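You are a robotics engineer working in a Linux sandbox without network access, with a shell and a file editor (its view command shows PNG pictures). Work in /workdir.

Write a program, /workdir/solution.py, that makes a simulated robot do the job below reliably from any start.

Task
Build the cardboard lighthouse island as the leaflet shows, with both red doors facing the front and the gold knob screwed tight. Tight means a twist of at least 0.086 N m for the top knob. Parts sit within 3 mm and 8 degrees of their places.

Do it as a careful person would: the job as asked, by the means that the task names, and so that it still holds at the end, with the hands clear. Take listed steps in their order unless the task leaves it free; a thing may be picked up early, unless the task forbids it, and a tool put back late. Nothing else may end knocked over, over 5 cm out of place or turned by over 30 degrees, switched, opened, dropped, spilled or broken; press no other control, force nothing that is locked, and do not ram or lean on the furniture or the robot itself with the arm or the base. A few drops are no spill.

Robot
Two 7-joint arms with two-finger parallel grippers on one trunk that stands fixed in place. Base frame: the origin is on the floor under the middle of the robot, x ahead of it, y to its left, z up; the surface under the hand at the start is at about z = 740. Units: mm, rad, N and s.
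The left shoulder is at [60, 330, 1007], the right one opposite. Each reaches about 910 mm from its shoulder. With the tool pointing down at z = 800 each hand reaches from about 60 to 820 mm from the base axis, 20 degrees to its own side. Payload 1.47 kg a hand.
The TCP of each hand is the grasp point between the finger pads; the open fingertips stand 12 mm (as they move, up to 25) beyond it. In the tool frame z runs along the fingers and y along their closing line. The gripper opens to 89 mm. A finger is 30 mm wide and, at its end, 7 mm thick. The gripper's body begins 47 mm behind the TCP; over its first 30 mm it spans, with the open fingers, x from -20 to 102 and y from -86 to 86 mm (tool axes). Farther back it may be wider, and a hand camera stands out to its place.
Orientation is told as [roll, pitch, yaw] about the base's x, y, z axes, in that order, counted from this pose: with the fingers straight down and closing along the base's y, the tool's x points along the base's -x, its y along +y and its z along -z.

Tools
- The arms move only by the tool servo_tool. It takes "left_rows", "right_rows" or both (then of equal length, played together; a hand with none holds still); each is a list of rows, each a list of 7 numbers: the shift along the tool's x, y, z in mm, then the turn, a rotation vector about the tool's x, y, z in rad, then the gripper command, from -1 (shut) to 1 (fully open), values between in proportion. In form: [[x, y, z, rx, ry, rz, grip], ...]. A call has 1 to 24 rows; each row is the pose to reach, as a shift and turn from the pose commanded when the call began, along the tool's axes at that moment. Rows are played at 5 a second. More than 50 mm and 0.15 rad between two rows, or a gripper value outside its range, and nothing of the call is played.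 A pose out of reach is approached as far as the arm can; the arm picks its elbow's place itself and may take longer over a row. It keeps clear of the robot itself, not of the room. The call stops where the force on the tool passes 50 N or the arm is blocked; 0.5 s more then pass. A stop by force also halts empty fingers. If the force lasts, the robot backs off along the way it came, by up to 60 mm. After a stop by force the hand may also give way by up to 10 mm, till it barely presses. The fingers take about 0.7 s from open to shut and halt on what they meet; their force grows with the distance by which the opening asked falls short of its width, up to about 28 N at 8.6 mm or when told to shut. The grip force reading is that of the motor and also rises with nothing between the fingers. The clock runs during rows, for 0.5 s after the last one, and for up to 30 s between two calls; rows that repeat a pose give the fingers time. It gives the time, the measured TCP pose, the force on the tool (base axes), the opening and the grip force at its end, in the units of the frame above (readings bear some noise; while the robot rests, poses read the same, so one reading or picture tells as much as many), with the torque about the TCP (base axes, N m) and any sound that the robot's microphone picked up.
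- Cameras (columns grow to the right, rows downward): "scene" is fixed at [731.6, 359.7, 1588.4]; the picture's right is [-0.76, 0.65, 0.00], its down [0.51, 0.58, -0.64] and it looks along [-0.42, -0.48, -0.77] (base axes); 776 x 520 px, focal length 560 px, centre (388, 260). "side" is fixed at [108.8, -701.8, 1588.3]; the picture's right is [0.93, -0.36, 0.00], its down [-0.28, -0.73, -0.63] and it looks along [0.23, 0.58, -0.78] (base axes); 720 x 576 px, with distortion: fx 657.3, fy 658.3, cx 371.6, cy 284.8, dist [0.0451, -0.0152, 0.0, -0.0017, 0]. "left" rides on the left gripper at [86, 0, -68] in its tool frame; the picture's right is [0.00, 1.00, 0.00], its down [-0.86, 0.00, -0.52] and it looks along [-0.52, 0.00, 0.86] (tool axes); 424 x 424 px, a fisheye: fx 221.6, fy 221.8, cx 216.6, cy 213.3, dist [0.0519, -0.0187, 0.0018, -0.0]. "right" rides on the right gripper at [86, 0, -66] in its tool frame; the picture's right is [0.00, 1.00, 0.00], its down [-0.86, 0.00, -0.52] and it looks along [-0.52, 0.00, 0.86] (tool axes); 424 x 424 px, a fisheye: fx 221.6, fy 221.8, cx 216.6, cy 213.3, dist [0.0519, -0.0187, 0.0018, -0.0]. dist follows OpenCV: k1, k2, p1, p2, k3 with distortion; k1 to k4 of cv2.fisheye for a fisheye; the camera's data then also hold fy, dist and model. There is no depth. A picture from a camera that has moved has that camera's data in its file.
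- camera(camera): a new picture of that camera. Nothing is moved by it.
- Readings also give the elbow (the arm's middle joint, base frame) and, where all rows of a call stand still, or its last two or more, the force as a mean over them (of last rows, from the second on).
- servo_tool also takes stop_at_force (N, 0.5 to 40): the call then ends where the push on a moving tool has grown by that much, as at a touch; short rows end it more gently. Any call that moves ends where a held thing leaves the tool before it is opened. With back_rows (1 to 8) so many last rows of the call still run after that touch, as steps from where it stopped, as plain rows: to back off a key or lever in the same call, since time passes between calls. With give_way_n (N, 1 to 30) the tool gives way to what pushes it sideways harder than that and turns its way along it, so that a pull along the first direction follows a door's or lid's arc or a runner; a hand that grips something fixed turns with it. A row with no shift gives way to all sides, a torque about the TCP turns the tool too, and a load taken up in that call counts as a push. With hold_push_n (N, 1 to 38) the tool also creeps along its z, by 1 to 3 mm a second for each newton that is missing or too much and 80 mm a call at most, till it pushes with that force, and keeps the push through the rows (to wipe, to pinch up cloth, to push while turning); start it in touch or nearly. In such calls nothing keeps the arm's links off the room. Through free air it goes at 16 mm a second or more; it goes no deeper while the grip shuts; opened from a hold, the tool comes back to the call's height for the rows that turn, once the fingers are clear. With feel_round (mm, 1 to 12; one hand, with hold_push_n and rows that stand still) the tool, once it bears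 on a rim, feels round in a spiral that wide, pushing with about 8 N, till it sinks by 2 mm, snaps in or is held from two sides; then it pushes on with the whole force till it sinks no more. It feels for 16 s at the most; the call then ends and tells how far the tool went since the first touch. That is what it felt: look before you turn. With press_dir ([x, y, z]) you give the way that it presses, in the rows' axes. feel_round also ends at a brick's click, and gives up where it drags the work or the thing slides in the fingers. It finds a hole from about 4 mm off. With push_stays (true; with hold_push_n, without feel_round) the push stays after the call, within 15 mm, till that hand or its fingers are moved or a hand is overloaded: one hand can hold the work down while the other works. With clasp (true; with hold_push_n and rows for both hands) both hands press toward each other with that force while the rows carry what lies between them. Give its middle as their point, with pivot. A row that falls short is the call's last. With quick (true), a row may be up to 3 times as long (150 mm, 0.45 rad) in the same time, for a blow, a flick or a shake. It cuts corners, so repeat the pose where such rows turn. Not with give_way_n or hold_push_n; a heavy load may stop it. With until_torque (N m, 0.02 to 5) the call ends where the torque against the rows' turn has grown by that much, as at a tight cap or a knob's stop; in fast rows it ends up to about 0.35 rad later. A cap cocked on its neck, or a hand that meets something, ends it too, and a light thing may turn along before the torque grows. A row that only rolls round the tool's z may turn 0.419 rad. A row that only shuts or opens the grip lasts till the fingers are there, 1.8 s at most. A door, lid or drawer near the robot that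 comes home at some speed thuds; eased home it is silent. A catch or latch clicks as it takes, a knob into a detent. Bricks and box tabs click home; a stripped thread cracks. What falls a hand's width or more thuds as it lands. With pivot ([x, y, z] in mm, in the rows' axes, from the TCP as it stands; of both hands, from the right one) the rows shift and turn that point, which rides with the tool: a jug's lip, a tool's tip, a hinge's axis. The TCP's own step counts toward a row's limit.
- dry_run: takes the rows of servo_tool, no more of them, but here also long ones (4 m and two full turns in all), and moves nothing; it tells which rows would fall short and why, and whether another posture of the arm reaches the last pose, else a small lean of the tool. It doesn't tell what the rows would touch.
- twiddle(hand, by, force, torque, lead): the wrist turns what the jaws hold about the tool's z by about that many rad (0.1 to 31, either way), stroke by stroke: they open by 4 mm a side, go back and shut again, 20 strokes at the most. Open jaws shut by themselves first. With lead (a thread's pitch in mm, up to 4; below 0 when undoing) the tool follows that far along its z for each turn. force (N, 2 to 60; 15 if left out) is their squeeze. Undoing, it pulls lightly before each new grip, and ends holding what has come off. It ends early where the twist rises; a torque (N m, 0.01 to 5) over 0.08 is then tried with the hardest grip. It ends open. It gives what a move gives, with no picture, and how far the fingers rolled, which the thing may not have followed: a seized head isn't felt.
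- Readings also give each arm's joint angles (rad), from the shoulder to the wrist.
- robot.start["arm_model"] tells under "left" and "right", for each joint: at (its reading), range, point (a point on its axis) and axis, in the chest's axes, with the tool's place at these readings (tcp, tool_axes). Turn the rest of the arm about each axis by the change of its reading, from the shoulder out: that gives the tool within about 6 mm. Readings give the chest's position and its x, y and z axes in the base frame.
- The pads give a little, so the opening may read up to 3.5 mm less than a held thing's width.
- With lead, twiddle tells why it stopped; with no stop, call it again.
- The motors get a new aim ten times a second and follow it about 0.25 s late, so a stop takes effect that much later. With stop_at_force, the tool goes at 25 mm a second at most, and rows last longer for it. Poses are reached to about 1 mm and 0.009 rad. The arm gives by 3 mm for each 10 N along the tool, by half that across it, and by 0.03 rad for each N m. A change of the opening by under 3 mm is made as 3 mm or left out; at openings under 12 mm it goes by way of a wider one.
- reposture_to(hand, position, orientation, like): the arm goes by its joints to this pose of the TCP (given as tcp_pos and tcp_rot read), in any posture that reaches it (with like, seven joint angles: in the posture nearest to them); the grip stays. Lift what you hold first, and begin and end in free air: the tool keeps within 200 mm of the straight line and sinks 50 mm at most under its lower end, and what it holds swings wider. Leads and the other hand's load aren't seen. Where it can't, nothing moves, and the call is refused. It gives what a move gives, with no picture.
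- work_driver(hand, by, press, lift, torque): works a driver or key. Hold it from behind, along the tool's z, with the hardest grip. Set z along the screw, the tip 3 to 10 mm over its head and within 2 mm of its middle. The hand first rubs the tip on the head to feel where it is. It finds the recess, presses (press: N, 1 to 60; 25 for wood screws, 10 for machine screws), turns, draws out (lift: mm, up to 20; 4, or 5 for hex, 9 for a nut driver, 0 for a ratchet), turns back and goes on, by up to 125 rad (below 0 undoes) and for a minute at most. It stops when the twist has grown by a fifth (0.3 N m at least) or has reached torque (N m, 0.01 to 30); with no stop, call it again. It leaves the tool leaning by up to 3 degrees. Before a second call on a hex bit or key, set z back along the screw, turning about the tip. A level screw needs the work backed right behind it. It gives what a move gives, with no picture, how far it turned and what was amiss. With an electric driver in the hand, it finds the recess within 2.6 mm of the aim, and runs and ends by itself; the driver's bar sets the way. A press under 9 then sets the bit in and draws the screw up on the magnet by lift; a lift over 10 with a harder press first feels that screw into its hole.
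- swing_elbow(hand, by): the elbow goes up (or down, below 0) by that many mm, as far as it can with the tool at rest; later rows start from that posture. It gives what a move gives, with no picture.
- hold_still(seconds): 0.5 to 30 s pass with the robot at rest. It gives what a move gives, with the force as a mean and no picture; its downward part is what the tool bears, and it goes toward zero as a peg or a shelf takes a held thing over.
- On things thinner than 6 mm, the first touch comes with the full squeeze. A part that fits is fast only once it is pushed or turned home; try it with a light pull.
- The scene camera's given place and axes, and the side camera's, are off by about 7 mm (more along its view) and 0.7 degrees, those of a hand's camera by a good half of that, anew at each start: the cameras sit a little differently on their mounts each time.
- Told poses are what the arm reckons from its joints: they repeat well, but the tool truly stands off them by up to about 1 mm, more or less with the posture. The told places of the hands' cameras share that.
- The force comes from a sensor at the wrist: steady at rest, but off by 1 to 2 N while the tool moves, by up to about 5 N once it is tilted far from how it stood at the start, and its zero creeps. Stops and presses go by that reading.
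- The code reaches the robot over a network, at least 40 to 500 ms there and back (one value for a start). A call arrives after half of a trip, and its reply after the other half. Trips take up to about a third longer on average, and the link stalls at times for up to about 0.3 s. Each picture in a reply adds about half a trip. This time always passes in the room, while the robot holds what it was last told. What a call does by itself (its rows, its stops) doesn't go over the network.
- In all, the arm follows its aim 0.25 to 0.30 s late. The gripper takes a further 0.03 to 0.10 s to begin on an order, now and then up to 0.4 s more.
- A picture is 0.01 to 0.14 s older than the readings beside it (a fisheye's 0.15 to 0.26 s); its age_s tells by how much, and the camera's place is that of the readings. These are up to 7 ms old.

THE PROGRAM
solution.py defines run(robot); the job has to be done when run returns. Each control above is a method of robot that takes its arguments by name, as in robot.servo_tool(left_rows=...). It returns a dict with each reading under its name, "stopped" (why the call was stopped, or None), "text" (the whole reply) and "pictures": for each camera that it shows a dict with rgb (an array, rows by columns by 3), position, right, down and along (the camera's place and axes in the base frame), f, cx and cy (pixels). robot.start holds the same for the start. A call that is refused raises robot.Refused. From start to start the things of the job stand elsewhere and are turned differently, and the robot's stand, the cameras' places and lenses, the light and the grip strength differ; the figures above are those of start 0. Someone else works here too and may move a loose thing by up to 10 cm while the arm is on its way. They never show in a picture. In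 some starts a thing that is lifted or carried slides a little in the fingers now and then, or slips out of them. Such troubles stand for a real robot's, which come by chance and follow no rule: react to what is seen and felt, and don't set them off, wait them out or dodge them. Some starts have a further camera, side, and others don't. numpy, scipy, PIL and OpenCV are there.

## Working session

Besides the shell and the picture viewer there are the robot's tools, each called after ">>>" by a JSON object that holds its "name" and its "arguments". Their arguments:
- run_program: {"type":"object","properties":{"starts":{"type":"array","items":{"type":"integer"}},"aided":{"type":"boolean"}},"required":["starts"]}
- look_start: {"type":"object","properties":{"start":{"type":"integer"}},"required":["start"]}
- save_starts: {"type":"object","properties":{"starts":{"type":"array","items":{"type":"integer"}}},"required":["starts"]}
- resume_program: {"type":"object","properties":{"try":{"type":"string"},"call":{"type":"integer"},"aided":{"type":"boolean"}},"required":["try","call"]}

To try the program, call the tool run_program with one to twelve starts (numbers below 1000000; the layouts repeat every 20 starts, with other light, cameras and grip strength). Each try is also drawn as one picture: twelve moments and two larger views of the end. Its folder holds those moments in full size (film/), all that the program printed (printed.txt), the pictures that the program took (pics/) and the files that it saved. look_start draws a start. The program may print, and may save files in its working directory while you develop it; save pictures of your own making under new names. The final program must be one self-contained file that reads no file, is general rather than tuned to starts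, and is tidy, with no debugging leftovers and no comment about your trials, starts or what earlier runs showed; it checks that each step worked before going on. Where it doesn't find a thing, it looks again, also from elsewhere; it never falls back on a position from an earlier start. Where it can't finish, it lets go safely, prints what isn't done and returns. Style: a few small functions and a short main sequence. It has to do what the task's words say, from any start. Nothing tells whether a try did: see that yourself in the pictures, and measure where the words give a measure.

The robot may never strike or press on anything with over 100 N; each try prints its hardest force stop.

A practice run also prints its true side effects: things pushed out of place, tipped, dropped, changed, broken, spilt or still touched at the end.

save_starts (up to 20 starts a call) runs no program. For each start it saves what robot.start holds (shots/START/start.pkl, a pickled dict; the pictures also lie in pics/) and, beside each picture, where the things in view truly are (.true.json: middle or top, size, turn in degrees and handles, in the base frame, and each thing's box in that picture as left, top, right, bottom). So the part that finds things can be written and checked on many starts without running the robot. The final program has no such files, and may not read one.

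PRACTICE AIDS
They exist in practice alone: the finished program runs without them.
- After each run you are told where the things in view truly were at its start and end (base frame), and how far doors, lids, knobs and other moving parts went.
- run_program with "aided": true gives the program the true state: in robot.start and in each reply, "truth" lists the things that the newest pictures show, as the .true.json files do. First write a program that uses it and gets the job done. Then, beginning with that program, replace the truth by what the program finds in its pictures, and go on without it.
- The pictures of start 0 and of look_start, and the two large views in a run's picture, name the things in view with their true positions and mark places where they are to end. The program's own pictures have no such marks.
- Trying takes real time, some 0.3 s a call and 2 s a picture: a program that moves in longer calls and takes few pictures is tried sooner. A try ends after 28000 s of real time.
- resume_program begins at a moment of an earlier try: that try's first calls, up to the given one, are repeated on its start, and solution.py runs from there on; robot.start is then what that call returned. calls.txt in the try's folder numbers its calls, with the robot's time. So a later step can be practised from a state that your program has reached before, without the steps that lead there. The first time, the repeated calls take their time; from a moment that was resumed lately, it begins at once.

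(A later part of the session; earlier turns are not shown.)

View /workdir/v/a.png

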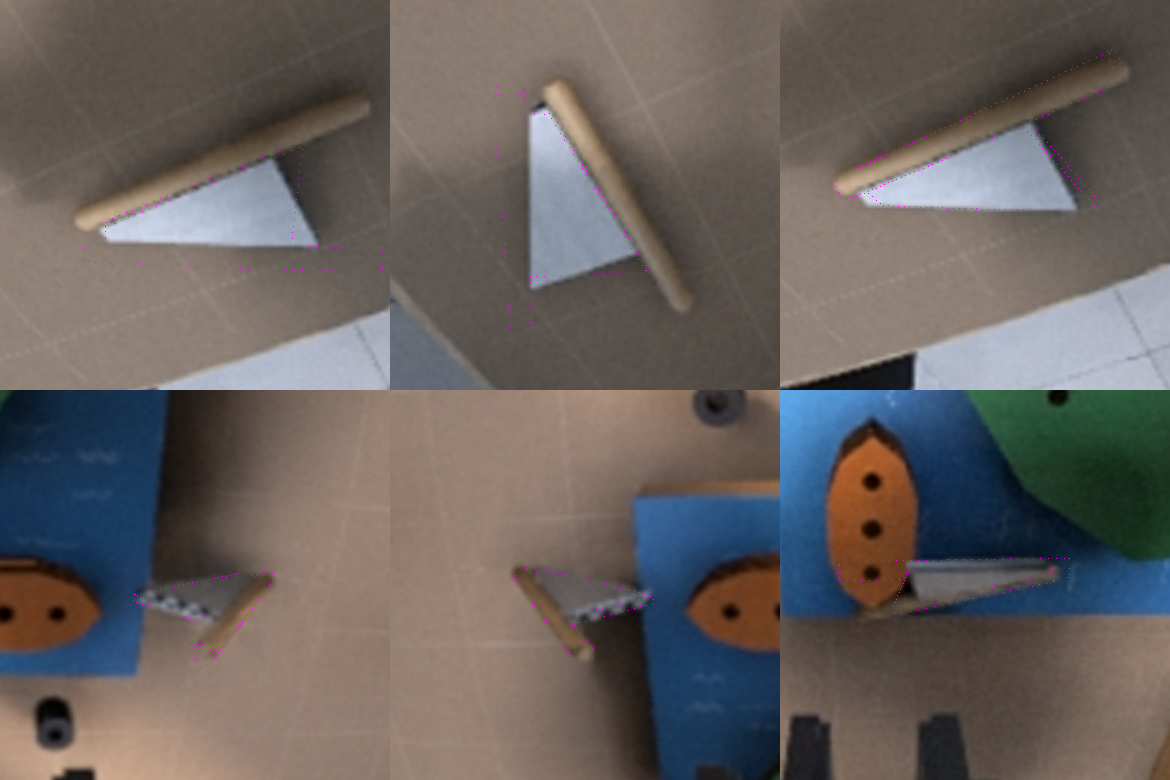

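```bash
cd /workdir/dev; wc -l src/*.py; cat src/80_job.py
```

```text
  175 src/10_geo.py
  136 src/20_kit.py
  227 src/30_view.py
  176 src/40_find.py
  243 src/50_hand.py
  151 src/60_plan.py
  225 src/70_table.py
  424 src/80_job.py
 1757 total


# ---------------------------------------------------------------- taking parts


def face_door(table, thing):
    """The thing as seen from near, its frame turned to its door, and whether that door was seen."""
    hand = table.nearer_hand(thing.middle)
    for more in 0, np.pi, np.pi / 2, -np.pi / 2:
        view = table.peek(hand, thing.middle, yaw_of(thing.pose) + more)
        thing = table.confirm(thing, [view])
        others = [(other.part, other.pose) for other in table.loose if other is not thing]
        turned = door_pose(thing, [view], table.screens + others)
        if turned is not None:
            thing.pose = turned
            return thing, True
    return thing, False


def plan_taking_over(table, room, giver, held, width):
    """The other hand's plan to set the next part, with a grasp that it can get while the giver holds the part so."""
    taker, step = table.other(giver), table.steps[0]
    meeting = functools.partial(plan_meeting, giver, taker, step.name, held, width)
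    return Plan(taker, room, step, seat=table.board @ step.place, suits=meeting)


def plan_standing(table, room, hand, held, width):
    """The poses (one or none) of a hand that stands the next part, held so, on a free spot of the mat."""
    tools = frame(table.free_spot(room, hand)) @ [spin(yaw * DEG) @ held for yaw in range(0, 360, 15)]
    tool = best_pose(hand, room, tools, width, 3, 60)[1]
    return [] if tool is None or PARTS[table.steps[0].name].stem else [tool]


def choose_plan(table, step, thing, oriented=True):
    """The best plan to take a thing, and what has to follow before it can be set: nothing, set_down or hand_over.

    A thing whose door hasn't been seen isn't oriented; it can only be set down where the door shows."""
    room, seat = table.room(without=thing), table.board @ step.place
    for seat, test, sequel in [(seat, None, None), (None, plan_standing, set_down),
                               (None, plan_taking_over, hand_over), (None, None, set_down)]:
        plans = [Plan(hand, room, step, thing.pose, seat, test and functools.partial(test, table, room, hand))
                 for hand in table.hands if oriented or sequel is set_down]
        if any(plans):
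            return min(filter(None, plans), key=lambda plan: plan.cost - (plan.hand.goal is not None)
                       + 0.006 * norm(plan.hand.shoulder - thing.middle)), sequel
    return None, None


def plan_drag(table, thing):
    """The hand, the pose of its shut fingertips on top of a thing, and the shift toward open ground; or None."""
    def hindrance(shift):
        blocked = sum((room.over(points + share * shift)[:, 0] > points[:, 2] + 2).mean() for share in (0.3, 0.6, 1))
        return 300 * blocked + room.crowding(top + shift)

    room, points = table.room(without=thing), apply(thing.pose, thing.part.points)
    top = np.append(thing.middle[:2], max(solid.top(thing.pose, thing.middle, 2) for solid in thing.part.solids))
    leans = np.vstack([ring(angle * DEG, 0, count=count) for angle, count in ((0, 3), (12, 8), (25, 12), (40, 12))])
    tools = [frame(top, lean) @ spin(yaw * DEG) @ DOWN @ up(-fingertip(0)) for lean in leans for yaw in range(0, 360, 20)]
    for shift in sorted(ring(35, 0, count=16), key=hindrance)[:4]:
        for hand in table.nearer_hand(top), table.other(table.nearer_hand(top)):
            clear = [tool for tool in tools if room.rise(hand, frame(shift) @ tool, hand_points(0))[0] < 2]
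            tool = best_pose(hand, room, np.reshape(clear, (-1, 4, 4)), 0, 2, 40)[1]
            if tool is not None:
                return hand, tool, shift
    return None


def drag(table, thing):
    """Draws a thing that can't be grasped a little way, by pressing lightly on its top."""
    plan = plan_drag(table, thing)
    if not plan:
        table.forget(thing)
        raise Trouble(f'no hand reaches the {thing.name}')
    hand, tool, shift = plan
    print('   drag', hand.name, tool[:3, 3], shift, split_lean(tool)[1] / DEG)  #LOG
    hand.asked = 0
    table.travel(hand, up(25) @ tool)
    hand.go(up(-5) @ tool, step=2, stop_at_force=1.5)
    hand.go(frame(shift) @ hand.pose, step=3, hold_push_n=4, press_dir=(-hand.pose[2, :3]).tolist())
    hand.rise(40)
    table.forget(thing)
    raise Moved(f'the {thing.name} had to be drawn into the open', thing.middle + shift)


def grip(table, plan, thing, lift=24):
    """Closes the fingers on a thing and lifts it a little."""
    hand, closing = plan.hand, plan.take[:3, 1]
    outward = unit((0, 0, 1) - closing[2] * closing)
    clearance = max(apply(thing.pose, thing.part.corners)[:, 2].max() + 33 - plan.take[2, 3], 15)
    hand.asked = plan.width + GAP
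    table.travel(hand, frame(outward * clearance) @ plan.take)
    if not hand.go(plan.take, step=8, stop_at_force=5) and not hand.is_at(plan.take):
        raise Trouble(f'the fingers met something beside the {thing.name}')
    if not hand.close_on(plan.width):
        raise Trouble(f'the fingers did not close on the {thing.name}')
    hand.load = Thing(thing.name, inv(hand.pose) @ plan.take @ inv(plan.grasp))
    hand.load.pose[1, 3] = inv(plan.grasp)[1, 3]
    table.forget(thing)
    hand.move(frame(outward * lift) @ hand.pose, step=8)
    hand.check_load()


def see_load(hand):
    """Looks at what the hand holds and follows it if it has slid in the fingers; returns the view.

    A picture tells little about the distance, so the load is hardly moved along the line of sight."""
    def fitted(across, pitch, sigma, reaches):
        pivot = view.tool @ facing @ frame((across, 0, 0), (0, pitch, 0))
        pose, support = fit_pose([view], load.part, pivot @ inv(facing) @ load.pose, sigma, reaches, (), pivot)
        moved = inv(view.tool) @ pose @ inv(load.pose)
        doubt = 0.004 * norm(apply(moved, load.middle) - load.middle) + 0.3 * norm(turn_of(moved))
        return support.mean() - doubt, moved

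    view, load = hand.look(), hand.load
    hand.check_load()
    sight = load.middle - hand.mount[:3, 3]
    facing = frame(load.middle, (0, np.arctan2(sight[0], sight[2]), 0))
    fits = [fitted(0, 0, [1, 1, 0.03, 0.005, 0.01, 0.005], (4, 3, 2, 1.5, 1.5))]
    for across, pitch in itertools.product((-8, -4, 0, 4, 8), (-0.2, 0, 0.2)) if fits[0][0] < 0.65 else ():
        merit, moved = fitted(across, pitch, [2, 1, 0.2, 0.01, 0.06, 0.01], (6, 4, 3, 2, 1.5))
        fits.append((merit - 0.06, moved))
    merit, moved = max(fits, key=lambda found: found[0])
    print(f'      held {fits[0][0]:.2f}/{merit:.2f}', np.r_[apply(moved, load.middle) - load.middle, turn_of(moved) / DEG].round(1), hand.opening)  #LOG
    load.pose = moved @ load.pose
    return view


def hand_over(table, giver):
    """Passes a part to the other hand, which takes it so that it can set it."""
    taker, name, held = table.other(giver), giver.load.name, inv(giver.load.pose)
    plan = plan_taking_over(table, table.room(), giver, held, giver.width)
    if not plan:
        raise Trouble(f'the {name} cannot be passed to the {taker.name} hand')
    offer, take = plan_meeting(giver, taker, name, held, giver.width, plan.grasp, plan.width)
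    grasp = inv(offer @ giver.load.pose) @ take
    table.travel(giver, offer)
    see_load(giver)
    offered = Thing(name, giver.pose @ giver.load.pose)
    taker.asked = plan.width + GAP + 6
    taker.move(offered.pose @ grasp @ up(-60))
    views, sigma = [taker.look()], np.array([4, 4, 4, 0.02, 0.02, 0.02])
    offered = refit(fit_silhouette(offered, views, sigma), views, [(Shape(fingers(round(giver.width))), giver.pose)], sigma / 4, (3, 2, 1.5))
    print(f'      offered {offered.match:.2f}', offered.middle - apply(giver.pose, giver.load.middle), [round(norm(split_lean(t)[1]) / DEG) for t in (offer, taker.pose)], round(giver.wound(offer) / DEG), round(taker.wound(taker.pose) / DEG))  #LOG
    taken = taker.go(offered.pose @ grasp, step=8, stop_at_force=4) and taker.close_on(plan.width)
    if taken:
        taker.load = Thing(name, inv(grasp))
    leaving = giver if taken else taker
    leaving.let_go()
    leaving.move(leaving.pose @ up(-70), step=15)
    table.park(leaving)
    if not taken:
        raise Trouble(f'the {name} could not be passed on')


def look_closely(table, step, thing):
    """The thing as the hand that is to take it sees it, from where it will come and, if it is slim, from the side."""
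    plan, _ = choose_plan(table, step, thing)
    hand = plan.hand if plan else table.nearer_hand(thing.middle)
    yaws = [split_lean(plan.take)[0] if plan else 0]
    if thing.part.stem or thing.tilted:
        yaws.insert(0, yaws[0] + np.pi / 2 * hand.side * np.sign(np.pi - hand.wound(tool_at(thing.middle, yaws[0]))))
    hand.asked = min(plan.width + GAP, OPEN) if plan and not thing.part.stem else OPEN
    return table.confirm(thing, [table.peek(hand, thing.middle, yaw) for yaw in yaws])


def take(table, step, attempt):
    """Finds a step's part and gets it into a hand that can set it."""
    thing = table.find(step.name, attempt)
    thing, oriented = face_door(table, thing) if thing.part.door else (look_closely(table, step, thing), True)
    plan, sequel = choose_plan(table, step, thing, oriented)
    if not plan:
        return drag(table, thing)
    hand = plan.hand  #LOG
    print(f'   plan {sequel and sequel.__name__} {hand.name} cost {plan.cost:.1f} match {thing.match:.2f} lean', round(norm(split_lean(plan.take)[1]) / DEG), 'wound', round(hand.wound(plan.take) / DEG), inv(plan.grasp)[:3, 3].round(), thing.middle.round(1), 'tilt', round(tilt_of(thing.pose) / DEG))  #LOG
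    grip(table, plan, thing)
    if sequel:
        sequel(table, plan.hand)
    if sequel is set_down:
        raise Trouble(f'the {step.name} had to be moved to a freer spot')


# ---------------------------------------------------------------- setting parts

NEAR_MISSES = np.vstack([np.zeros((2, 3)), ring(1.1, 0, count=5), ring(2.3, 0, count=8)])


def aim(table, step, hand, place, stuck=False):
    """Looks at the load and the base; returns the tool's pose with the load at a place on the board.

    A load that is stuck lies where the line of sight to it meets the peg's axis, or else the peg's top."""
    view, load = see_load(hand), hand.load
    pose = view.tool @ load.pose
    board = table.see_board(view, apply(table.board @ place, (0, 0, step.meets)), [(load.part, pose)])
    if stuck:
        miss, sight = (board @ place - pose)[:3, 3], (pose - view.camera)[:3, 3] / (pose - view.camera)[2, 3]
        rise = miss[:2] @ sight[:2] / (sight[:2] @ sight[:2] + 0.1)
        rise = rise if rise - miss[2] < step.caught else miss[2] + step.meets
        print(f'      stuck at {-miss[2]:.1f} > {rise - miss[2]:.1f} meets {step.meets:.1f}', (sight * rise - miss)[:2])  #LOG
        load.pose = inv(view.tool) @ frame(sight * np.clip(rise, -7, 7)) @ pose
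    seated = board @ place @ inv(load.pose)
    hand.mount = up(0.4 * (board - table.board)[2, 3]) @ hand.mount
    return seated


def line_up(table, step, hand):
    """Carries the load over its place; returns that place on the board and the tool's pose for it."""
    may_rise, headroom = seat_limits(step)
    for _ in range(3):
        tools = alike(step.name, table.board @ step.place) @ inv(hand.load.pose)
        tool = best_pose(hand, table.room(), tools, hand.width, may_rise + 3, headroom - 12)[1]
        if tool is None:
            raise Trouble(f'the {step.name} cannot be set as it is held')
        place = inv(table.board) @ tool @ hand.load.pose
        table.travel(hand, up(step.stroke + 20) @ tool)
        seated = aim(table, step, hand, place)
        if norm((seated - tool)[:3, 3]) < 5 and norm(turn_of(seated @ inv(tool))) < 4 * DEG:
            return place, seated
    raise Trouble(f'the {step.name} keeps sliding in the fingers')


def lower(step, hand, seated, lowest, force):
    """Lowers the load, slowly where it meets its peg or hole, till it is down or stuck."""
    for _ in range(4):
        heights = [(hand.pose - seated)[2, 3]]
        while heights[-1] > lowest:
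            heights.append(max(heights[-1] - (1.2 if -4 < heights[-1] - step.meets < 10 else 4), lowest))
        if hand.go(*[up(z) @ seated for z in heights], stop_at_force=force - 1):
            break
        touched = hand.pose[2, 3]
        hand.press_down(force)
        if hand.pose[2, 3] > touched - 1.2:
            break
    print(f'      push left {(hand.pose - seated)[2, 3]:.1f} lowest {lowest:.1f} meets {step.meets:.1f}', (hand.pose - seated)[:2, 3], hand.reply[hand.name + '_ft_force'])  #LOG
    hand.check_load()


def push_on(table, step, hand):
    """Sets the load as far down as the hand has room, trying round about if it catches, and lets go."""
    place, seated = line_up(table, step, hand)
    points = hand_points(round(hand.width), round(hand.width + GAP))
    lowest = max(min(table.room().rise(hand, seated, points)[0], seat_limits(step)[0] + 2), step.rests - 1)
    hand.move(up(step.stroke + 8) @ seated, step=8)
    for number, miss in enumerate(NEAR_MISSES):
        on = (hand.pose - seated)[2, 3] < step.caught
        lower(step, hand, seated if on else frame(miss) @ seated, lowest, min(4 + number / 2, 7))
        if (hand.pose - seated)[2, 3] > lowest + 2.5:
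            seated = aim(table, step, hand, place, stuck=True)
        if (hand.pose - seated)[2, 3] < max(lowest + 3.2, step.caught if on else 0):
            hand.let_go()
            return hand.rise(50)
        if (hand.pose - seated)[2, 3] > step.caught:
            hand.move(up(3) @ hand.pose)
    raise Trouble(f"the {step.name} doesn't go on")


def see_seat(table, step, view):
    """A step's place as a view shows it, and the part as it is seen there."""
    seat, part = table.board @ step.place, PARTS[step.name]
    seat = table.see_board(view, seat[:3, 3], [(part, seat)]) @ step.place
    tilt = 0.04 if part.stem else 0.02
    seen = refit(Thing(step.name, seat @ up(step.rests / 2)), [view], table.screens,
                 [0.7, 0.7, 3, tilt, tilt, 0.05], (6, 4, 3, 2, 1.5), seat)
    print(f'      seated {seen.match:.2f}', (inv(seat) @ seen.pose)[:3, 3], turn_of(inv(seat) @ seen.pose) / DEG)  #LOG
    return seat, seen


def is_seated(table, step, hand, yaws):
    """Whether the part sits at its place, as seen from where the hand is (None) or with one of the yaws."""
    for yaw in yaws:
        top = apply(table.board @ step.place, (0, 0, PARTS[step.name].height))
        seat, seen = see_seat(table, step, hand.look() if yaw is None else table.peek(hand, top, yaw))
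        if seen.match > (0.22 if step.name == 'fir tree' else 0.45) and norm((seen.pose - seat)[:3, 3]) < 4.5 + step.rests:
            return True
    return False


def mind_door(table, step):
    """Looks at a seated part's door from the front, and turns the part on its rod till the door faces that way."""
    hand = table.nearer_hand(apply(table.board, step.place[:3, 3]))
    for distance in 85, 80, 90, 70, 100:
        hand.asked = OPEN
        view = table.peek(hand, apply(table.board @ step.place, (-distance, 0, 0)), yaw_of(table.board))
        seat, seen = see_seat(table, step, view)
        turned = door_pose(seen, [view], table.screens)
        if turned is None:
            continue
        askew = yaw_of(inv(seat) @ turned)
        print(f'      door {askew / DEG:.1f}')  #LOG
        if abs(askew) < 4 * DEG or seen.part.turns != ROUND:
            return
        thing = Thing(step.name, seat @ spin(askew))
        plans = [Plan(each, table.room(), step, thing.pose, seat) for each in table.hands]
        plan = min(plans, key=lambda plan: plan.cost)
        if not plan:
            break
        print(f'   plan {plan.hand.name} cost {plan.cost:.1f} lean', round(norm(split_lean(plan.take)[1]) / DEG), 'wound', round(plan.hand.wound(plan.take) / DEG), inv(plan.grasp)[:3, 3].round())  #LOG
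        grip(table, plan, thing, lift=1.5)
        plan.hand.go(up(1.5) @ seat @ inv(plan.hand.load.pose))
        plan.hand.let_go()
        plan.hand.rise(50)
    raise Trouble(f"the {step.name}'s door doesn't face the front")


def tighten(table, step):
    """Screws the knob down with the fingers, centring them anew every two turns."""
    hand, rolled = table.nearer_hand(apply(table.board, step.place[:3, 3])), 0
    hand.width, hand.asked = 24.5, 24.5 + GAP
    view = table.peek(hand, apply(table.board @ step.place, (0, 0, 15)), hand.yaw_for(table.board[:3, 3], np.pi))
    for _ in range(7):
        seat = table.see_board(view, apply(table.board, step.place[:3, 3])) @ step.place
        hand.go(tool_at(apply(seat, (0, 0, 34)), split_lean(hand.pose)[0]), step=8, stop_at_force=6)
        hand.order('twiddle', hand=hand.name, by=12, torque=0.13, lead=1)
        stopped, rolled = hand.reply['stopped'], rolled + hand.reply['fingers rolled']
        hand.let_go()
        view = hand.look()
        seen = refit(Thing(step.name, seat @ up(2)), [view], [], [0.7, 0.7, 3, 0.01, 0.01, 0], (6, 4, 3, 2, 1.5))
        gap = (seen.pose - seat)[2, 3]
        print(f'      twiddle {rolled:.1f} gap {gap:.1f} match {seen.match:.2f}', stopped, (hand.pose - seat)[:3, 3])  #LOG
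        if stopped and 'torque asked' in stopped and (gap < 3 or rolled > 30):
            return hand.rise(50)
        if stopped:
            raise Trouble(f'the knob stopped early ({stopped})')
    raise Trouble("the knob doesn't get tight")


# ---------------------------------------------------------------- the job


def set_down(table, hand):
    """Stands or else lays the load on a free spot of the mat."""
    room, load = table.room(), hand.load
    lying = hand.upright_at(table.free_spot(room, hand) + (0, 0, 40), np.pi / 2)
    tool = [*plan_standing(table, room, hand, inv(load.pose), hand.width), lying][0]
    table.travel(hand, up(40) @ tool)
    hand.go(up(-20) @ tool, step=2, stop_at_force=3)
    table.loose.append(Thing(load.name, hand.pose @ load.pose, 0.5))
    hand.let_go()
    hand.rise(50)


def clear_hands(table, keep_load):
    """Gets the hands free and out of the way."""
    for hand in table.hands:
        if hand.load and not hand.holds:
            hand.load = None
        if hand.holds and not hand.load:
            hand.set_fingers(hand.opening + GAP)
        table.park(hand)
    for hand in table.hands:
        if hand.load and not keep_load:
            set_down(table, hand)
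            table.park(hand)


def recover(table, trouble, attempt):
    for hand in table.hands:
        hand.shunned += [hand.goal] if hand.goal is not None else []
        hand.goal = None
    clear_hands(table, keep_load=attempt % 2 == 1)
    if isinstance(trouble, BaseMoved):
        table.board = table.find_base()
    if isinstance(trouble, Moved):
        table.look_around(np.append(trouble.point[:2], table.floor(trouble.point)))


def set_part(table, step, attempt):
    """Gets a step's part to its place, going on from however the last attempt ended."""
    if not any(hand.load for hand in table.hands):
        hand = table.nearer_hand(apply(table.board, step.place[:3, 3]))
        if attempt and is_seated(table, step, hand, [attempt - 1]):
            return
        take(table, step, attempt)
    hand = next(hand for hand in table.hands if hand.load)
    push_on(table, step, hand)
    yaw = split_lean(hand.pose)[0]
    if not is_seated(table, step, hand, [None, 0, yaw + np.pi / 2, yaw - np.pi / 2]):
        raise Trouble(f'the {step.name} is not at its place')


def build(table, step):
    """Does one step of the leaflet, trying again as long as that makes sense."""
    print('==', step.name, table.hands[0].robot.n, round(max(h.reply['time_s'] for h in table.hands)))  #LOG
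    last = None
    for hand in table.hands:
        hand.goal, hand.shunned = None, []
    for attempt in range(12):
        try:
            if attempt:
                recover(table, last, attempt)
            set_part(table, step, attempt)
            if PARTS[step.name].door:
                mind_door(table, step)
            if step.name == 'gold knob':
                tighten(table, step)
            table.model = table.model.joined(PARTS[step.name], step.place)
            return
        except Trouble as trouble:
            print(f'Trouble with the {step.name}: {trouble}.')
            last = trouble
    raise last


def run(robot):
    table = Table(robot)
    try:
        table.begin()
    except Trouble as trouble:
        return print(f'Nothing is built: {trouble}.')
    finish(table)


def finish(table):
    try:
        while table.steps:
            save_state(table, len(table.steps))  #LOG
            build(table, table.steps[0])
            table.steps.pop(0)
        print('The lighthouse island is built.')
    except Trouble:
        print('Stopping. Not done:', ', '.join(step.name for step in table.steps))
    try:
        clear_hands(table, keep_load=False)
    except Trouble as trouble:
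        print(f'The hands are not clear: {trouble}.')
```

```bash
cd /workdir/dev; cat src/70_table.py src/50_hand.py
```

```text
# ---------------------------------------------------------------- what is on the table

ALOFT = 300
COLUMN = Shape([disc(150, 700, 1100)])
SEARCHES = (12, sorted({part.colour for part in PARTS.values()}), 0.45), (38, ['fir'], 0.45), (38, ['cream'], 0.15)


def retried(action, tries):
    for number in range(tries - 1):
        try:
            return action(number)
        except Trouble as trouble:
            print(f'Trying again: {trouble}.')
    return action(tries - 1)


class Table:
    """What is known of the base, the built and the loose parts, and the ways of the hands among them.

    site is the board's pose at the beginning; the base may slide away from it, the things round it stay."""

    def __init__(self, robot):
        self.hands = [Hand(robot, 'left'), Hand(robot, 'right')]
        self.steps, self.model = leaflet_steps(), BASE
        self.site, self.board, self.loose = None, None, []

    @property
    def screens(self):
        return [(self.model, self.board), (HOLDER, self.site), (LEAFLET, self.site)]

    def floor(self, points, wider=0):
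        """The height of the table, mat, sea or island under the points."""
        levels = (MAT.solids[0], self.site), (BASE.solids[0], self.board), (BASE.solids[1], self.board)
        return np.max([solid.top(pose, points, wider) for solid, pose in levels], 0).clip(self.site[2, 3] + TABLE)

    def room(self, without=None):
        loose = [(thing.part, thing.pose) for thing in self.loose if thing is not without]
        columns = [(COLUMN, frame(hand.shoulder * (1, 1, 0))) for hand in self.hands]
        return Room(self.site, [(MAT, self.site)] + self.screens + loose + columns)

    def free_spot(self, room, hand):
        """The place on the mat with most room round it, on a hand's side."""
        places = apply(self.site, grid((-125, 60), (-300, 301), 0, 25).reshape(-1, 3))
        return min(places, key=lambda place: room.crowding(place) + 0.003 * norm(place - hand.rest[:3, 3]))

    def other(self, hand):
        return self.hands[hand is self.hands[0]]

    def nearer_hand(self, point):
        return min(self.hands, key=lambda hand: norm(hand.shoulder - point))

    def way(self, hand, goal):
        """Poses that take a hand and its load over all that is in the way to a goal."""
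        room, points, poses = self.room(), hand.points, [hand.pose] + hand.path(hand.pose, goal, 35)
        floor = self.site[2, 3] + 40
        heights = [pose[2, 3] + max(room.rise(hand, pose, points)[-1] + 10, floor - apply(pose, points)[:, 2].min(), 0)
                   for pose in poses]
        heights = ndimage.maximum_filter1d(heights, 3)
        heights = np.minimum(np.maximum.accumulate(heights), np.maximum.accumulate(heights[::-1])[::-1])
        return [hand.within_reach(up(z - pose[2, 3]) @ pose) for pose, z in zip(poses, heights)] + [goal]

    def aloft(self, hand, tool):
        """The pose, raised till the hand and its load are well above everything."""
        return hand.within_reach(up(max(self.site[2, 3] + ALOFT - apply(tool, hand.points)[:, 2].min(), 0)) @ tool)

    def reach(self, hand, goal):
        """Takes a hand to a goal: low for a load or a short way, else high up and by the joints."""
        start = hand.pose
        if hand.load or norm((goal - start)[:3, 3]) < 120 and not hand.twisted:
            if hand.go(*self.way(hand, goal)) or hand.reply['stopped']:
                return hand.arrive(goal)
            print('      short', hand.name, hand.joints)  #LOG
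            hand.go(*self.way(hand, start))
        hand.move(*self.way(hand, self.aloft(hand, hand.pose)))
        hand.reposture(self.aloft(hand, goal))
        if not hand.is_at(goal):
            hand.move(*self.way(hand, goal))

    def park(self, hand):
        if not hand.is_at(hand.rest):
            self.reach(hand, hand.rest)

    def travel(self, hand, goal):
        self.park(self.other(hand))
        hand.goal = goal
        self.reach(hand, goal)

    def look_from(self, hand, tool):
        self.travel(hand, hand.within_reach(tool))
        return hand.look()

    def peek(self, hand, point, yaw, height=60):
        """Looks down at a point from as near as is clear, with the camera on the side that the yaw gives."""
        wound = np.clip(hand.wound(tool_at(point, yaw)), 30 * DEG, 330 * DEG)
        tool = hand.within_reach(hand.upright_at(point + (0, 0, height), wound))
        rise = self.room().rise(hand, tool, hand_points(round(hand.asked)))[-1]
        return self.look_from(hand, up(max(rise + 15, 0)) @ tool)

    def see_board(self, view, near, screens=()):
        """The board's pose as this view shows it, exact near a given point; follows the base if it has slid."""
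        for doubt, reaches in (1, (4, 3, 2, 1.5, 1.5)), (6, (16, 12, 8, 6, 4, 3, 2, 1.5, 1.5)):
            sigma = [1.5 * doubt, 1.5 * doubt, 1, 0.003, 0.003, 0.006 * doubt]
            board, support = fit_pose([view], self.model, self.board, sigma, reaches, screens, frame(near))
            shift = apply(board @ inv(self.board), near) - near
            print(f'      board {support.mean():.2f} n {len(support)}', shift, turn_of(board @ inv(self.board)) * 1000)  #LOG
            if support.mean() > 0.5:
                turn = spin(yaw_of(board @ inv(self.board)))
                self.board = frame(near + shift * (1, 1, 0)) @ turn @ frame(-near) @ self.board
                return up(shift[2]) @ self.board
        raise BaseMoved('the base is no longer where it was')

    def find_base(self):
        """Looks for the base from high up."""
        for x, y in itertools.product((400, 520), (-100, 100, -300, 300)):
            hand = self.nearer_hand(np.array([x, y, 1000]))
            self.other(hand).reposture(self.other(hand).rest)
            hand.reposture(hand.within_reach(hand.upright_at((x, y, 1090), np.pi / 4)))
            view = hand.look()
            board = spot_base(view)
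            if board is not None:
                return fit_pose([view], self.model, board, [8, 8, 0, 0, 0, 0.03], (8, 6, 4, 3, 2))[0]
        raise Trouble('the base is nowhere to be seen')

    def clashes(self, thing, others):
        """Whether a thing would be where one of the others is or where something is built."""
        points = apply(inv(self.board) @ thing.pose, np.vstack([thing.part.body, thing.part.middle]))
        return (any(other.covers(thing.middle, 3) for other in others)
                or any(solid.depth(points).max() > 3.5 for solid in self.model.solids))

    def lacking(self, things):
        """The names of the parts that are still to be set and not among the things."""
        wanted = collections.Counter(step.name for step in self.steps)
        return list(wanted - collections.Counter(thing.name for thing in things))

    def fits_in(self, views, xs, ys, seen, elsewhere):
        """Fits of the parts that aren't seen to the patches of their colours within an area of the site."""
        built = [(PARTS[step.name], self.board @ step.place) for step in leaflet_steps()[:-len(self.steps)]]
        backdrops, lost = [(CLUTTER, self.site)] + built, self.lacking(seen + elsewhere)
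        for height, colours, quorum in SEARCHES:
            missing = [name for name in self.lacking(seen) if PARTS[name].height >= height]
            colours = [colour for colour in colours if any(PARTS[name].colour == colour for name in missing)]
            plane = apply(self.site, grid(xs, ys, 0, 3))
            plane[..., 2] = self.floor(plane) + height
            for colour, spot in spots(views, self.screens, backdrops, self.site[2, 3] + TABLE, plane, colours, quorum):
                if not any(thing.covers(spot) for thing in seen + elsewhere):
                    names = [name for name in missing if PARTS[name].colour == colour]
                    yield from identify(views, self.screens, self.floor, spot, names, lost)

    def notice(self, views, xs, ys):
        """Brings the loose parts up to date within an area of the site."""
        xs, ys, screens = np.clip(xs, -212, 280), np.clip(ys, -500, 500), self.screens
        seen, elsewhere, fits = [], [], []
        for thing in self.loose:
            x, y, _ = apply(inv(self.site), thing.middle)
            near = best_views(views, apply(thing.pose, thing.part.body), screens)
            if near and xs[0] < x < xs[1] and ys[0] < y < ys[1]:
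                height, tilt = (1.5, 0.06) if thing.tilted else (0.5, 0.02) if thing.part.stem else (0.02, 0.002)
                again = refit(thing, near, screens, [2, 2, height, tilt, tilt, 0.05], (4, 3, 2, 1.5), least_colour=0.3)
                print(f'      again {thing.name} {thing.match:.2f}>{again.match:.2f}', again.middle - thing.middle)  #LOG
                (seen if again.match > max(0.7 * thing.match, GOOD_MATCH) else fits).append(again)
            else:
                elsewhere.append(thing)
        lost = self.lacking(seen + elsewhere)
        fits += self.fits_in(views, xs, ys, seen, elsewhere)
        for thing in sorted(fits, key=lambda thing: -thing.evidence * (1 + (thing.name in lost))):
            likely = thing.match > (GOOD_MATCH if thing.name in lost else SURE_MATCH)
            if likely and thing.name in self.lacking(seen) and not self.clashes(thing, seen + elsewhere):
                seen.append(thing)
                if thing.part.door:
                    showing = [view for view in views if colour_match([view], thing.part, thing.pose) > 0.3]
                    turned = door_pose(thing, showing, screens)
                    thing.pose = thing.pose if turned is None else turned
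                print(f'      new {thing.name} {thing.match:.2f}', thing.middle, round(tilt_of(thing.pose) / DEG))  #LOG
        self.loose = seen + elsewhere

    def forget(self, thing):
        self.loose = [other for other in self.loose if other is not thing]

    def begin(self):
        """Finds the board, fits the cameras' mounts to it and lists the loose parts."""
        start = [View(hand.robot.start['pictures'][hand.name], hand.pose, hand.mount, OPEN) for hand in self.hands]
        boards = [pose for pose in map(spot_base, start) if pose is not None]
        for hand in self.hands:
            hand.go(hand.within_reach(up(max(1080 - hand.pose[2, 3], 0)) @ hand.pose))
            hand.reposture(hand.rest)
        self.site = self.board = boards[0] if boards else self.find_base()
        surveys = [retried(functools.partial(self.survey, hand), 3) for hand in self.hands[::-1]]
        board = np.mean([board for board, _ in surveys], 0)
        self.site = self.board = frame(board[:3, 3], (0, 0, yaw_of(board)))
        for board, views in surveys:
            for view in views:
                view.camera = self.site @ inv(board) @ view.camera
        self.notice(surveys[0][1] + surveys[1][1], (-300, 300), (-500, 500))

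    def survey(self, hand, attempt):
        if attempt:
            self.park(hand)
            self.site = self.board = self.find_base()
        return hand.calibrate(hand.viewpoints(self.board, attempt), self.travel)

    def look_around(self, point):
        hand = self.nearer_hand(point)
        views = [self.peek(hand, point, hand.yaw_for(point, wound * DEG), 170) for wound in (70, 180, 290)]
        self.notice(views, *np.add.outer(apply(inv(self.site), point)[:2], (-170, 170)))

    def find(self, name, attempt):
        """A loose part, of two alike the fallen one first; the hands look over the table if there is none."""
        for hand in self.hands if all(thing.name != name for thing in self.loose) else ():
            hand.asked = OPEN
            views = [self.look_from(hand, tool) for tool in hand.viewpoints(self.board, attempt + 1)]
            self.notice(views, (-300, 300), sorted((-130 * hand.side, 500 * hand.side)))
        known = [thing for thing in self.loose if thing.name == name]
        if not known:
            raise Trouble(f'the {name} is nowhere to be seen')
        return max(known, key=lambda thing: thing.match * (1.5 if thing.tilted else 1))

    def confirm(self, thing, views):
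        """The thing as close views show it; if it is gone, the surroundings are searched."""
        self.notice(views, *np.add.outer(apply(inv(self.site), thing.middle)[:2], (-90, 90)))
        for other in self.loose:
            if other.name == thing.name and norm(other.middle - thing.middle) < 8:
                return other
        raise Moved(f'the {thing.name} is no longer where it was', thing.middle)


# ---------------------------------------------------------------- moving a hand

ARM_LENGTH, WRIST_BACK, WRIST_OFFSET, GAP = 632, 247, 76, 10
WRIST = np.vstack([ring(r, -np.sqrt(50 ** 2 - r ** 2), count=count) for r, count in ((10, 5), (30, 10), (46, 16))])


class Trouble(Exception):
    """A step that went wrong and may be tried again."""


class Moved(Trouble):
    """A part has to be looked for round a point."""

    def __init__(self, message, point):
        super().__init__(message)
        self.point = point


class BaseMoved(Trouble):
    """The base has to be found anew."""


def tool_at(position, yaw):
    return frame(position, (0, 0, yaw)) @ DOWN


def split_lean(tool):
    """A tool's orientation as a yaw and a lean (rotation vector) from straight down."""
    axis = np.cross((0, 0, -1), tool[:3, 2])
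    lean = unit(axis) * np.arctan2(norm(axis), -tool[2, 2])
    return yaw_of(frame(turn=-lean) @ tool @ DOWN), lean


class Hand:
    def __init__(self, robot, name):
        self.robot, self.name, self.side = robot, name, 1 if name == 'left' else -1
        self.shoulder = np.array([60, 330 * self.side, 1007])
        self.reply, self.bias, self.asked, self.tan = robot.start, np.zeros(3), OPEN, None
        self.load, self.width, self.goal, self.shunned = None, 0, None, []
        self.rest = self.upright_at((280, 430 * self.side, 1090), np.pi)
        self.told_mount = self.mount = inv(self.pose) @ camera_frame(robot.start['pictures'][name])

    @property
    def opening(self):
        return self.reply[self.name + '_grip_width']

    @property
    def joints(self):
        return np.array(self.reply[self.name + '_joint angles'])

    @property
    def twisted(self):
        """Whether the upper arm has rolled away from the elbow-up posture, in which the arm is steadiest."""
        return abs(self.joints[2]) > 0.8

    @property
    def points(self):
        """Points all over the hand and its load, in the tool's frame."""
        points = hand_points(round(self.opening), round(max(self.asked, self.opening)))
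        return np.vstack([points, apply(self.load.pose, self.load.part.points)]) if self.load else points

    @property
    def pose(self):
        T = frame(self.reply[self.name + '_tcp_pos'] + self.bias)
        T[:3, :3] = Rotation.from_euler('xyz', self.reply[self.name + '_tcp_rot']).as_matrix()
        return T @ DOWN

    def bearing(self, position):
        return np.arctan2(position[1] - self.shoulder[1], position[0] - self.shoulder[0])

    def wound(self, tool):
        """How far the last joint is wound from its one end (0) toward the other (two pi)."""
        return self.side * (split_lean(tool)[0] - self.bearing(tool[:3, 3])) % (2 * np.pi)

    def yaw_for(self, position, wound):
        return self.bearing(position) + self.side * wound

    def upright_at(self, position, wound):
        return tool_at(position, self.yaw_for(position, wound))

    def overreach(self, tool):
        """By how much the arm would have to be longer to take this pose easily."""
        x, y, z = apply(inv(tool), self.shoulder)
        return np.hypot(np.hypot(x, y) - WRIST_OFFSET, z + WRIST_BACK) - ARM_LENGTH

    def wrist_points(self, tool):
        """Points on the underside of the wrist and the forearm's end."""
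        wrist = apply(tool, (*WRIST_OFFSET * unit(apply(inv(tool), self.shoulder)[:2]), -WRIST_BACK))
        back = unit(self.shoulder - wrist)
        middles = wrist + grid((0, 61), (-60, 61), 0, 60).reshape(-1, 3) @ [back, np.cross(back, (0, 0, 1)), back]
        return (middles[:, None] + WRIST).reshape(-1, 3)

    def within_reach(self, tool):
        """The pose, shifted toward the shoulder as far as needed."""
        while self.overreach(tool) > 0:
            tool = frame(5 * unit((self.shoulder - tool[:3, 3]) * (1, 1, 0))) @ tool
        return tool

    def path(self, start, end, step):
        """Poses along a straight line; the yaw takes the way round that the last joint allows."""
        (yaw0, lean0), (yaw1, lean1) = split_lean(start), split_lean(end)
        turn = self.yaw_for(end[:3, 3], self.wound(end)) - self.yaw_for(start[:3, 3], self.wound(start))
        shift = end[:3, 3] - start[:3, 3]
        if norm(shift) < 150 and abs(wrap(turn)) < 0.1:
            turn = wrap(turn)
        count = int(max(norm(shift) / step, (abs(turn) + norm(lean1 - lean0)) / 0.14)) + 1
        return [frame(start[:3, 3] + f * shift, lean0 + f * (lean1 - lean0)) @ spin(yaw0 + f * turn) @ DOWN
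                for f in np.arange(1, count + 1) / count]

    def order(self, control, **arguments):
        try:
            self.reply = getattr(self.robot, control)(**arguments)
        except self.robot.Refused as refusal:
            raise Trouble(f'{control} was refused ({refusal})')

    def is_at(self, tool):
        miss = inv(tool) @ self.pose
        return norm(miss[:3, 3]) < 4 and norm(turn_of(miss)) < 0.04

    def play(self, poses, **options):
        """Goes through the poses; tells whether it got to the last."""
        start, grip = self.pose, float(np.clip(2 * self.asked / OPEN - 1, -1, 1))
        for i in range(0, len(poses), 22):
            steps = [inv(start) @ pose for pose in poses[i:i + 22]]
            rows = [[*map(float, T[:3, 3]), *map(float, turn_of(T)), grip] for T in steps]
            self.order('servo_tool', **{self.name + '_rows': rows}, **options)
            start = start @ steps[-1]
            if self.reply['stopped'] or i + 22 < len(poses) and not self.is_at(start):
                return False
        return self.is_at(start)

    def go(self, *waypoints, step=45, **options):
        poses = [self.pose]
        for waypoint in waypoints:
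            poses += self.path(poses[-1], waypoint, step)
        return self.play(poses[1:] + poses[-1:], **options)

    def arrive(self, tool):
        """Makes sure that the last move has ended at a pose."""
        if not self.reply['stopped'] and not self.is_at(tool) and norm((self.pose - tool)[:3, 3]) < 12:
            self.go(tool)
        if self.load:
            self.check_load()
        if not self.is_at(tool):
            raise Trouble(f"the {self.name} hand didn't arrive ({self.reply['stopped'] or 'out of reach'})")

    def move(self, *waypoints, step=45):
        self.go(*waypoints, step=step)
        self.arrive(waypoints[-1])

    def rise(self, height):
        self.move(self.within_reach(up(height) @ self.pose), step=20)

    def press_down(self, force):
        self.play([self.pose] * 6, hold_push_n=force, press_dir=(-self.pose[2, :3]).tolist())

    def reposture(self, tool):
        """Goes to a pose by the joints, into the elbow-up posture. The way there has to be free all round."""
        angles = Rotation.from_matrix((tool @ DOWN)[:3, :3]).as_euler('xyz')
        like = [0.15 - self.side * self.bearing(tool[:3, 3]), 0, 0, 1.7, 0, 1.3, self.wound(tool) - np.pi]
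        try:
            self.order('reposture_to', hand=self.name, position=tool[:3, 3].tolist(), orientation=angles.tolist(),
                       like=like)
        except Trouble as refusal:
            print('      refused', refusal, self.pose[:3, 3], tool[:3, 3], self.joints)  #LOG
            self.move(tool)

    def chain(self, joints):
        """How the tool stands at these joint angles, compared with the arm's model."""
        model, T = self.robot.start['arm_model'][self.name], frame(self.robot.start['chest position'])
        for at, point, axis, angle in zip(model['at'], model['point'], model['axis'], joints):
            T = T @ frame(point, np.multiply(axis, angle - at)) @ frame(np.negative(point))
        return T

    def picture(self):
        return self.robot.camera(camera=self.name)['pictures'][self.name]

    def look(self):
        picture = self.picture()
        tool = camera_frame(picture) @ inv(self.told_mount)
        self.bias = self.bias + tool[:3, 3] - self.pose[:3, 3]
        return View(picture, tool, self.mount, self.opening, self.tan)

    def calibrate(self, tools, travel):
        """Travels to each pose and looks, first four times at the base; returns the board's pose and the views."""
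        def error_of(view, errors):
            return self.chain(joints[views.index(view)] + errors) @ inv(self.chain(joints[views.index(view)]))

        pictures, mounts, joints = [], [], []
        for tool in tools:
            travel(self, tool)
            pictures.append(self.picture())
            mounts.append(inv(self.pose) @ camera_frame(pictures[-1]))
            joints.append(self.joints)
        told = mounts[0] @ frame(turn=np.mean([turn_of(inv(mounts[0]) @ T) for T in mounts], 0))
        told[:3, 3] = np.mean([T[:3, 3] for T in mounts], 0)
        views = [View(picture, camera_frame(picture) @ inv(told), told, OPEN) for picture in pictures]
        found = calibrate_views(views, told, error_of)
        if found is None:
            raise Trouble(f"the {self.name} camera doesn't see the base well")
        self.told_mount, (self.mount, board) = told, found
        self.tan = np.median(np.vstack([view.mat_tones(board) for view in views]), 0)
        for view in views:
            view.tan = self.tan
        return board, views

    def viewpoints(self, board, round_number=0):
        """Four poses that look at the base and four that look over this hand's side of the table."""
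        middle, tools = apply(board, (-25, 20 * self.side, 0)), []
        for wound, pitch in np.array([(45, 22), (135, -14), (225, 22), (315, -14)]) * DEG:
            tool = self.upright_at(middle, wound) @ frame(turn=(0, -pitch, 0))
            back = 265 / -tool[2, 2]
            tools.append(tool @ frame((back * 0.15 - 65, 0, -back)))
        for x, y, wound in (-110, 190, 270), (-40, 330, 200), (90, 300, 120), (40, 280, 40):
            place = apply(board, (x, (y + 60 * (round_number % 2)) * self.side, 265))
            tools.append(self.upright_at(place, (30 + (wound - 30 + 75 * round_number) % 300) * DEG))
        return [self.within_reach(tool) for tool in tools]

    def set_fingers(self, opening):
        self.asked = float(np.clip(opening, 0, OPEN))
        self.play([self.pose] * 2)

    def close_on(self, width):
        """Squeezes a thing of that width gently, as card needs; tells whether it is between the fingers."""
        self.set_fingers(width - 4.5)
        print('      grip', width, round(self.opening, 1), self.reply[self.name + '_gripper_force'], self.reply[self.name + '_ft_force'])  #LOG
        self.width = width
        return self.holds and self.opening < width + 2

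    @property
    def holds(self):
        return self.opening > self.asked + 1.7

    def check_load(self):
        if not self.holds:
            name, self.load = self.load.name, None
            raise Moved(f'the {name} slipped out', self.pose[:3, 3])

    def let_go(self):
        self.set_fingers(self.width + GAP)
        self.load = None
```

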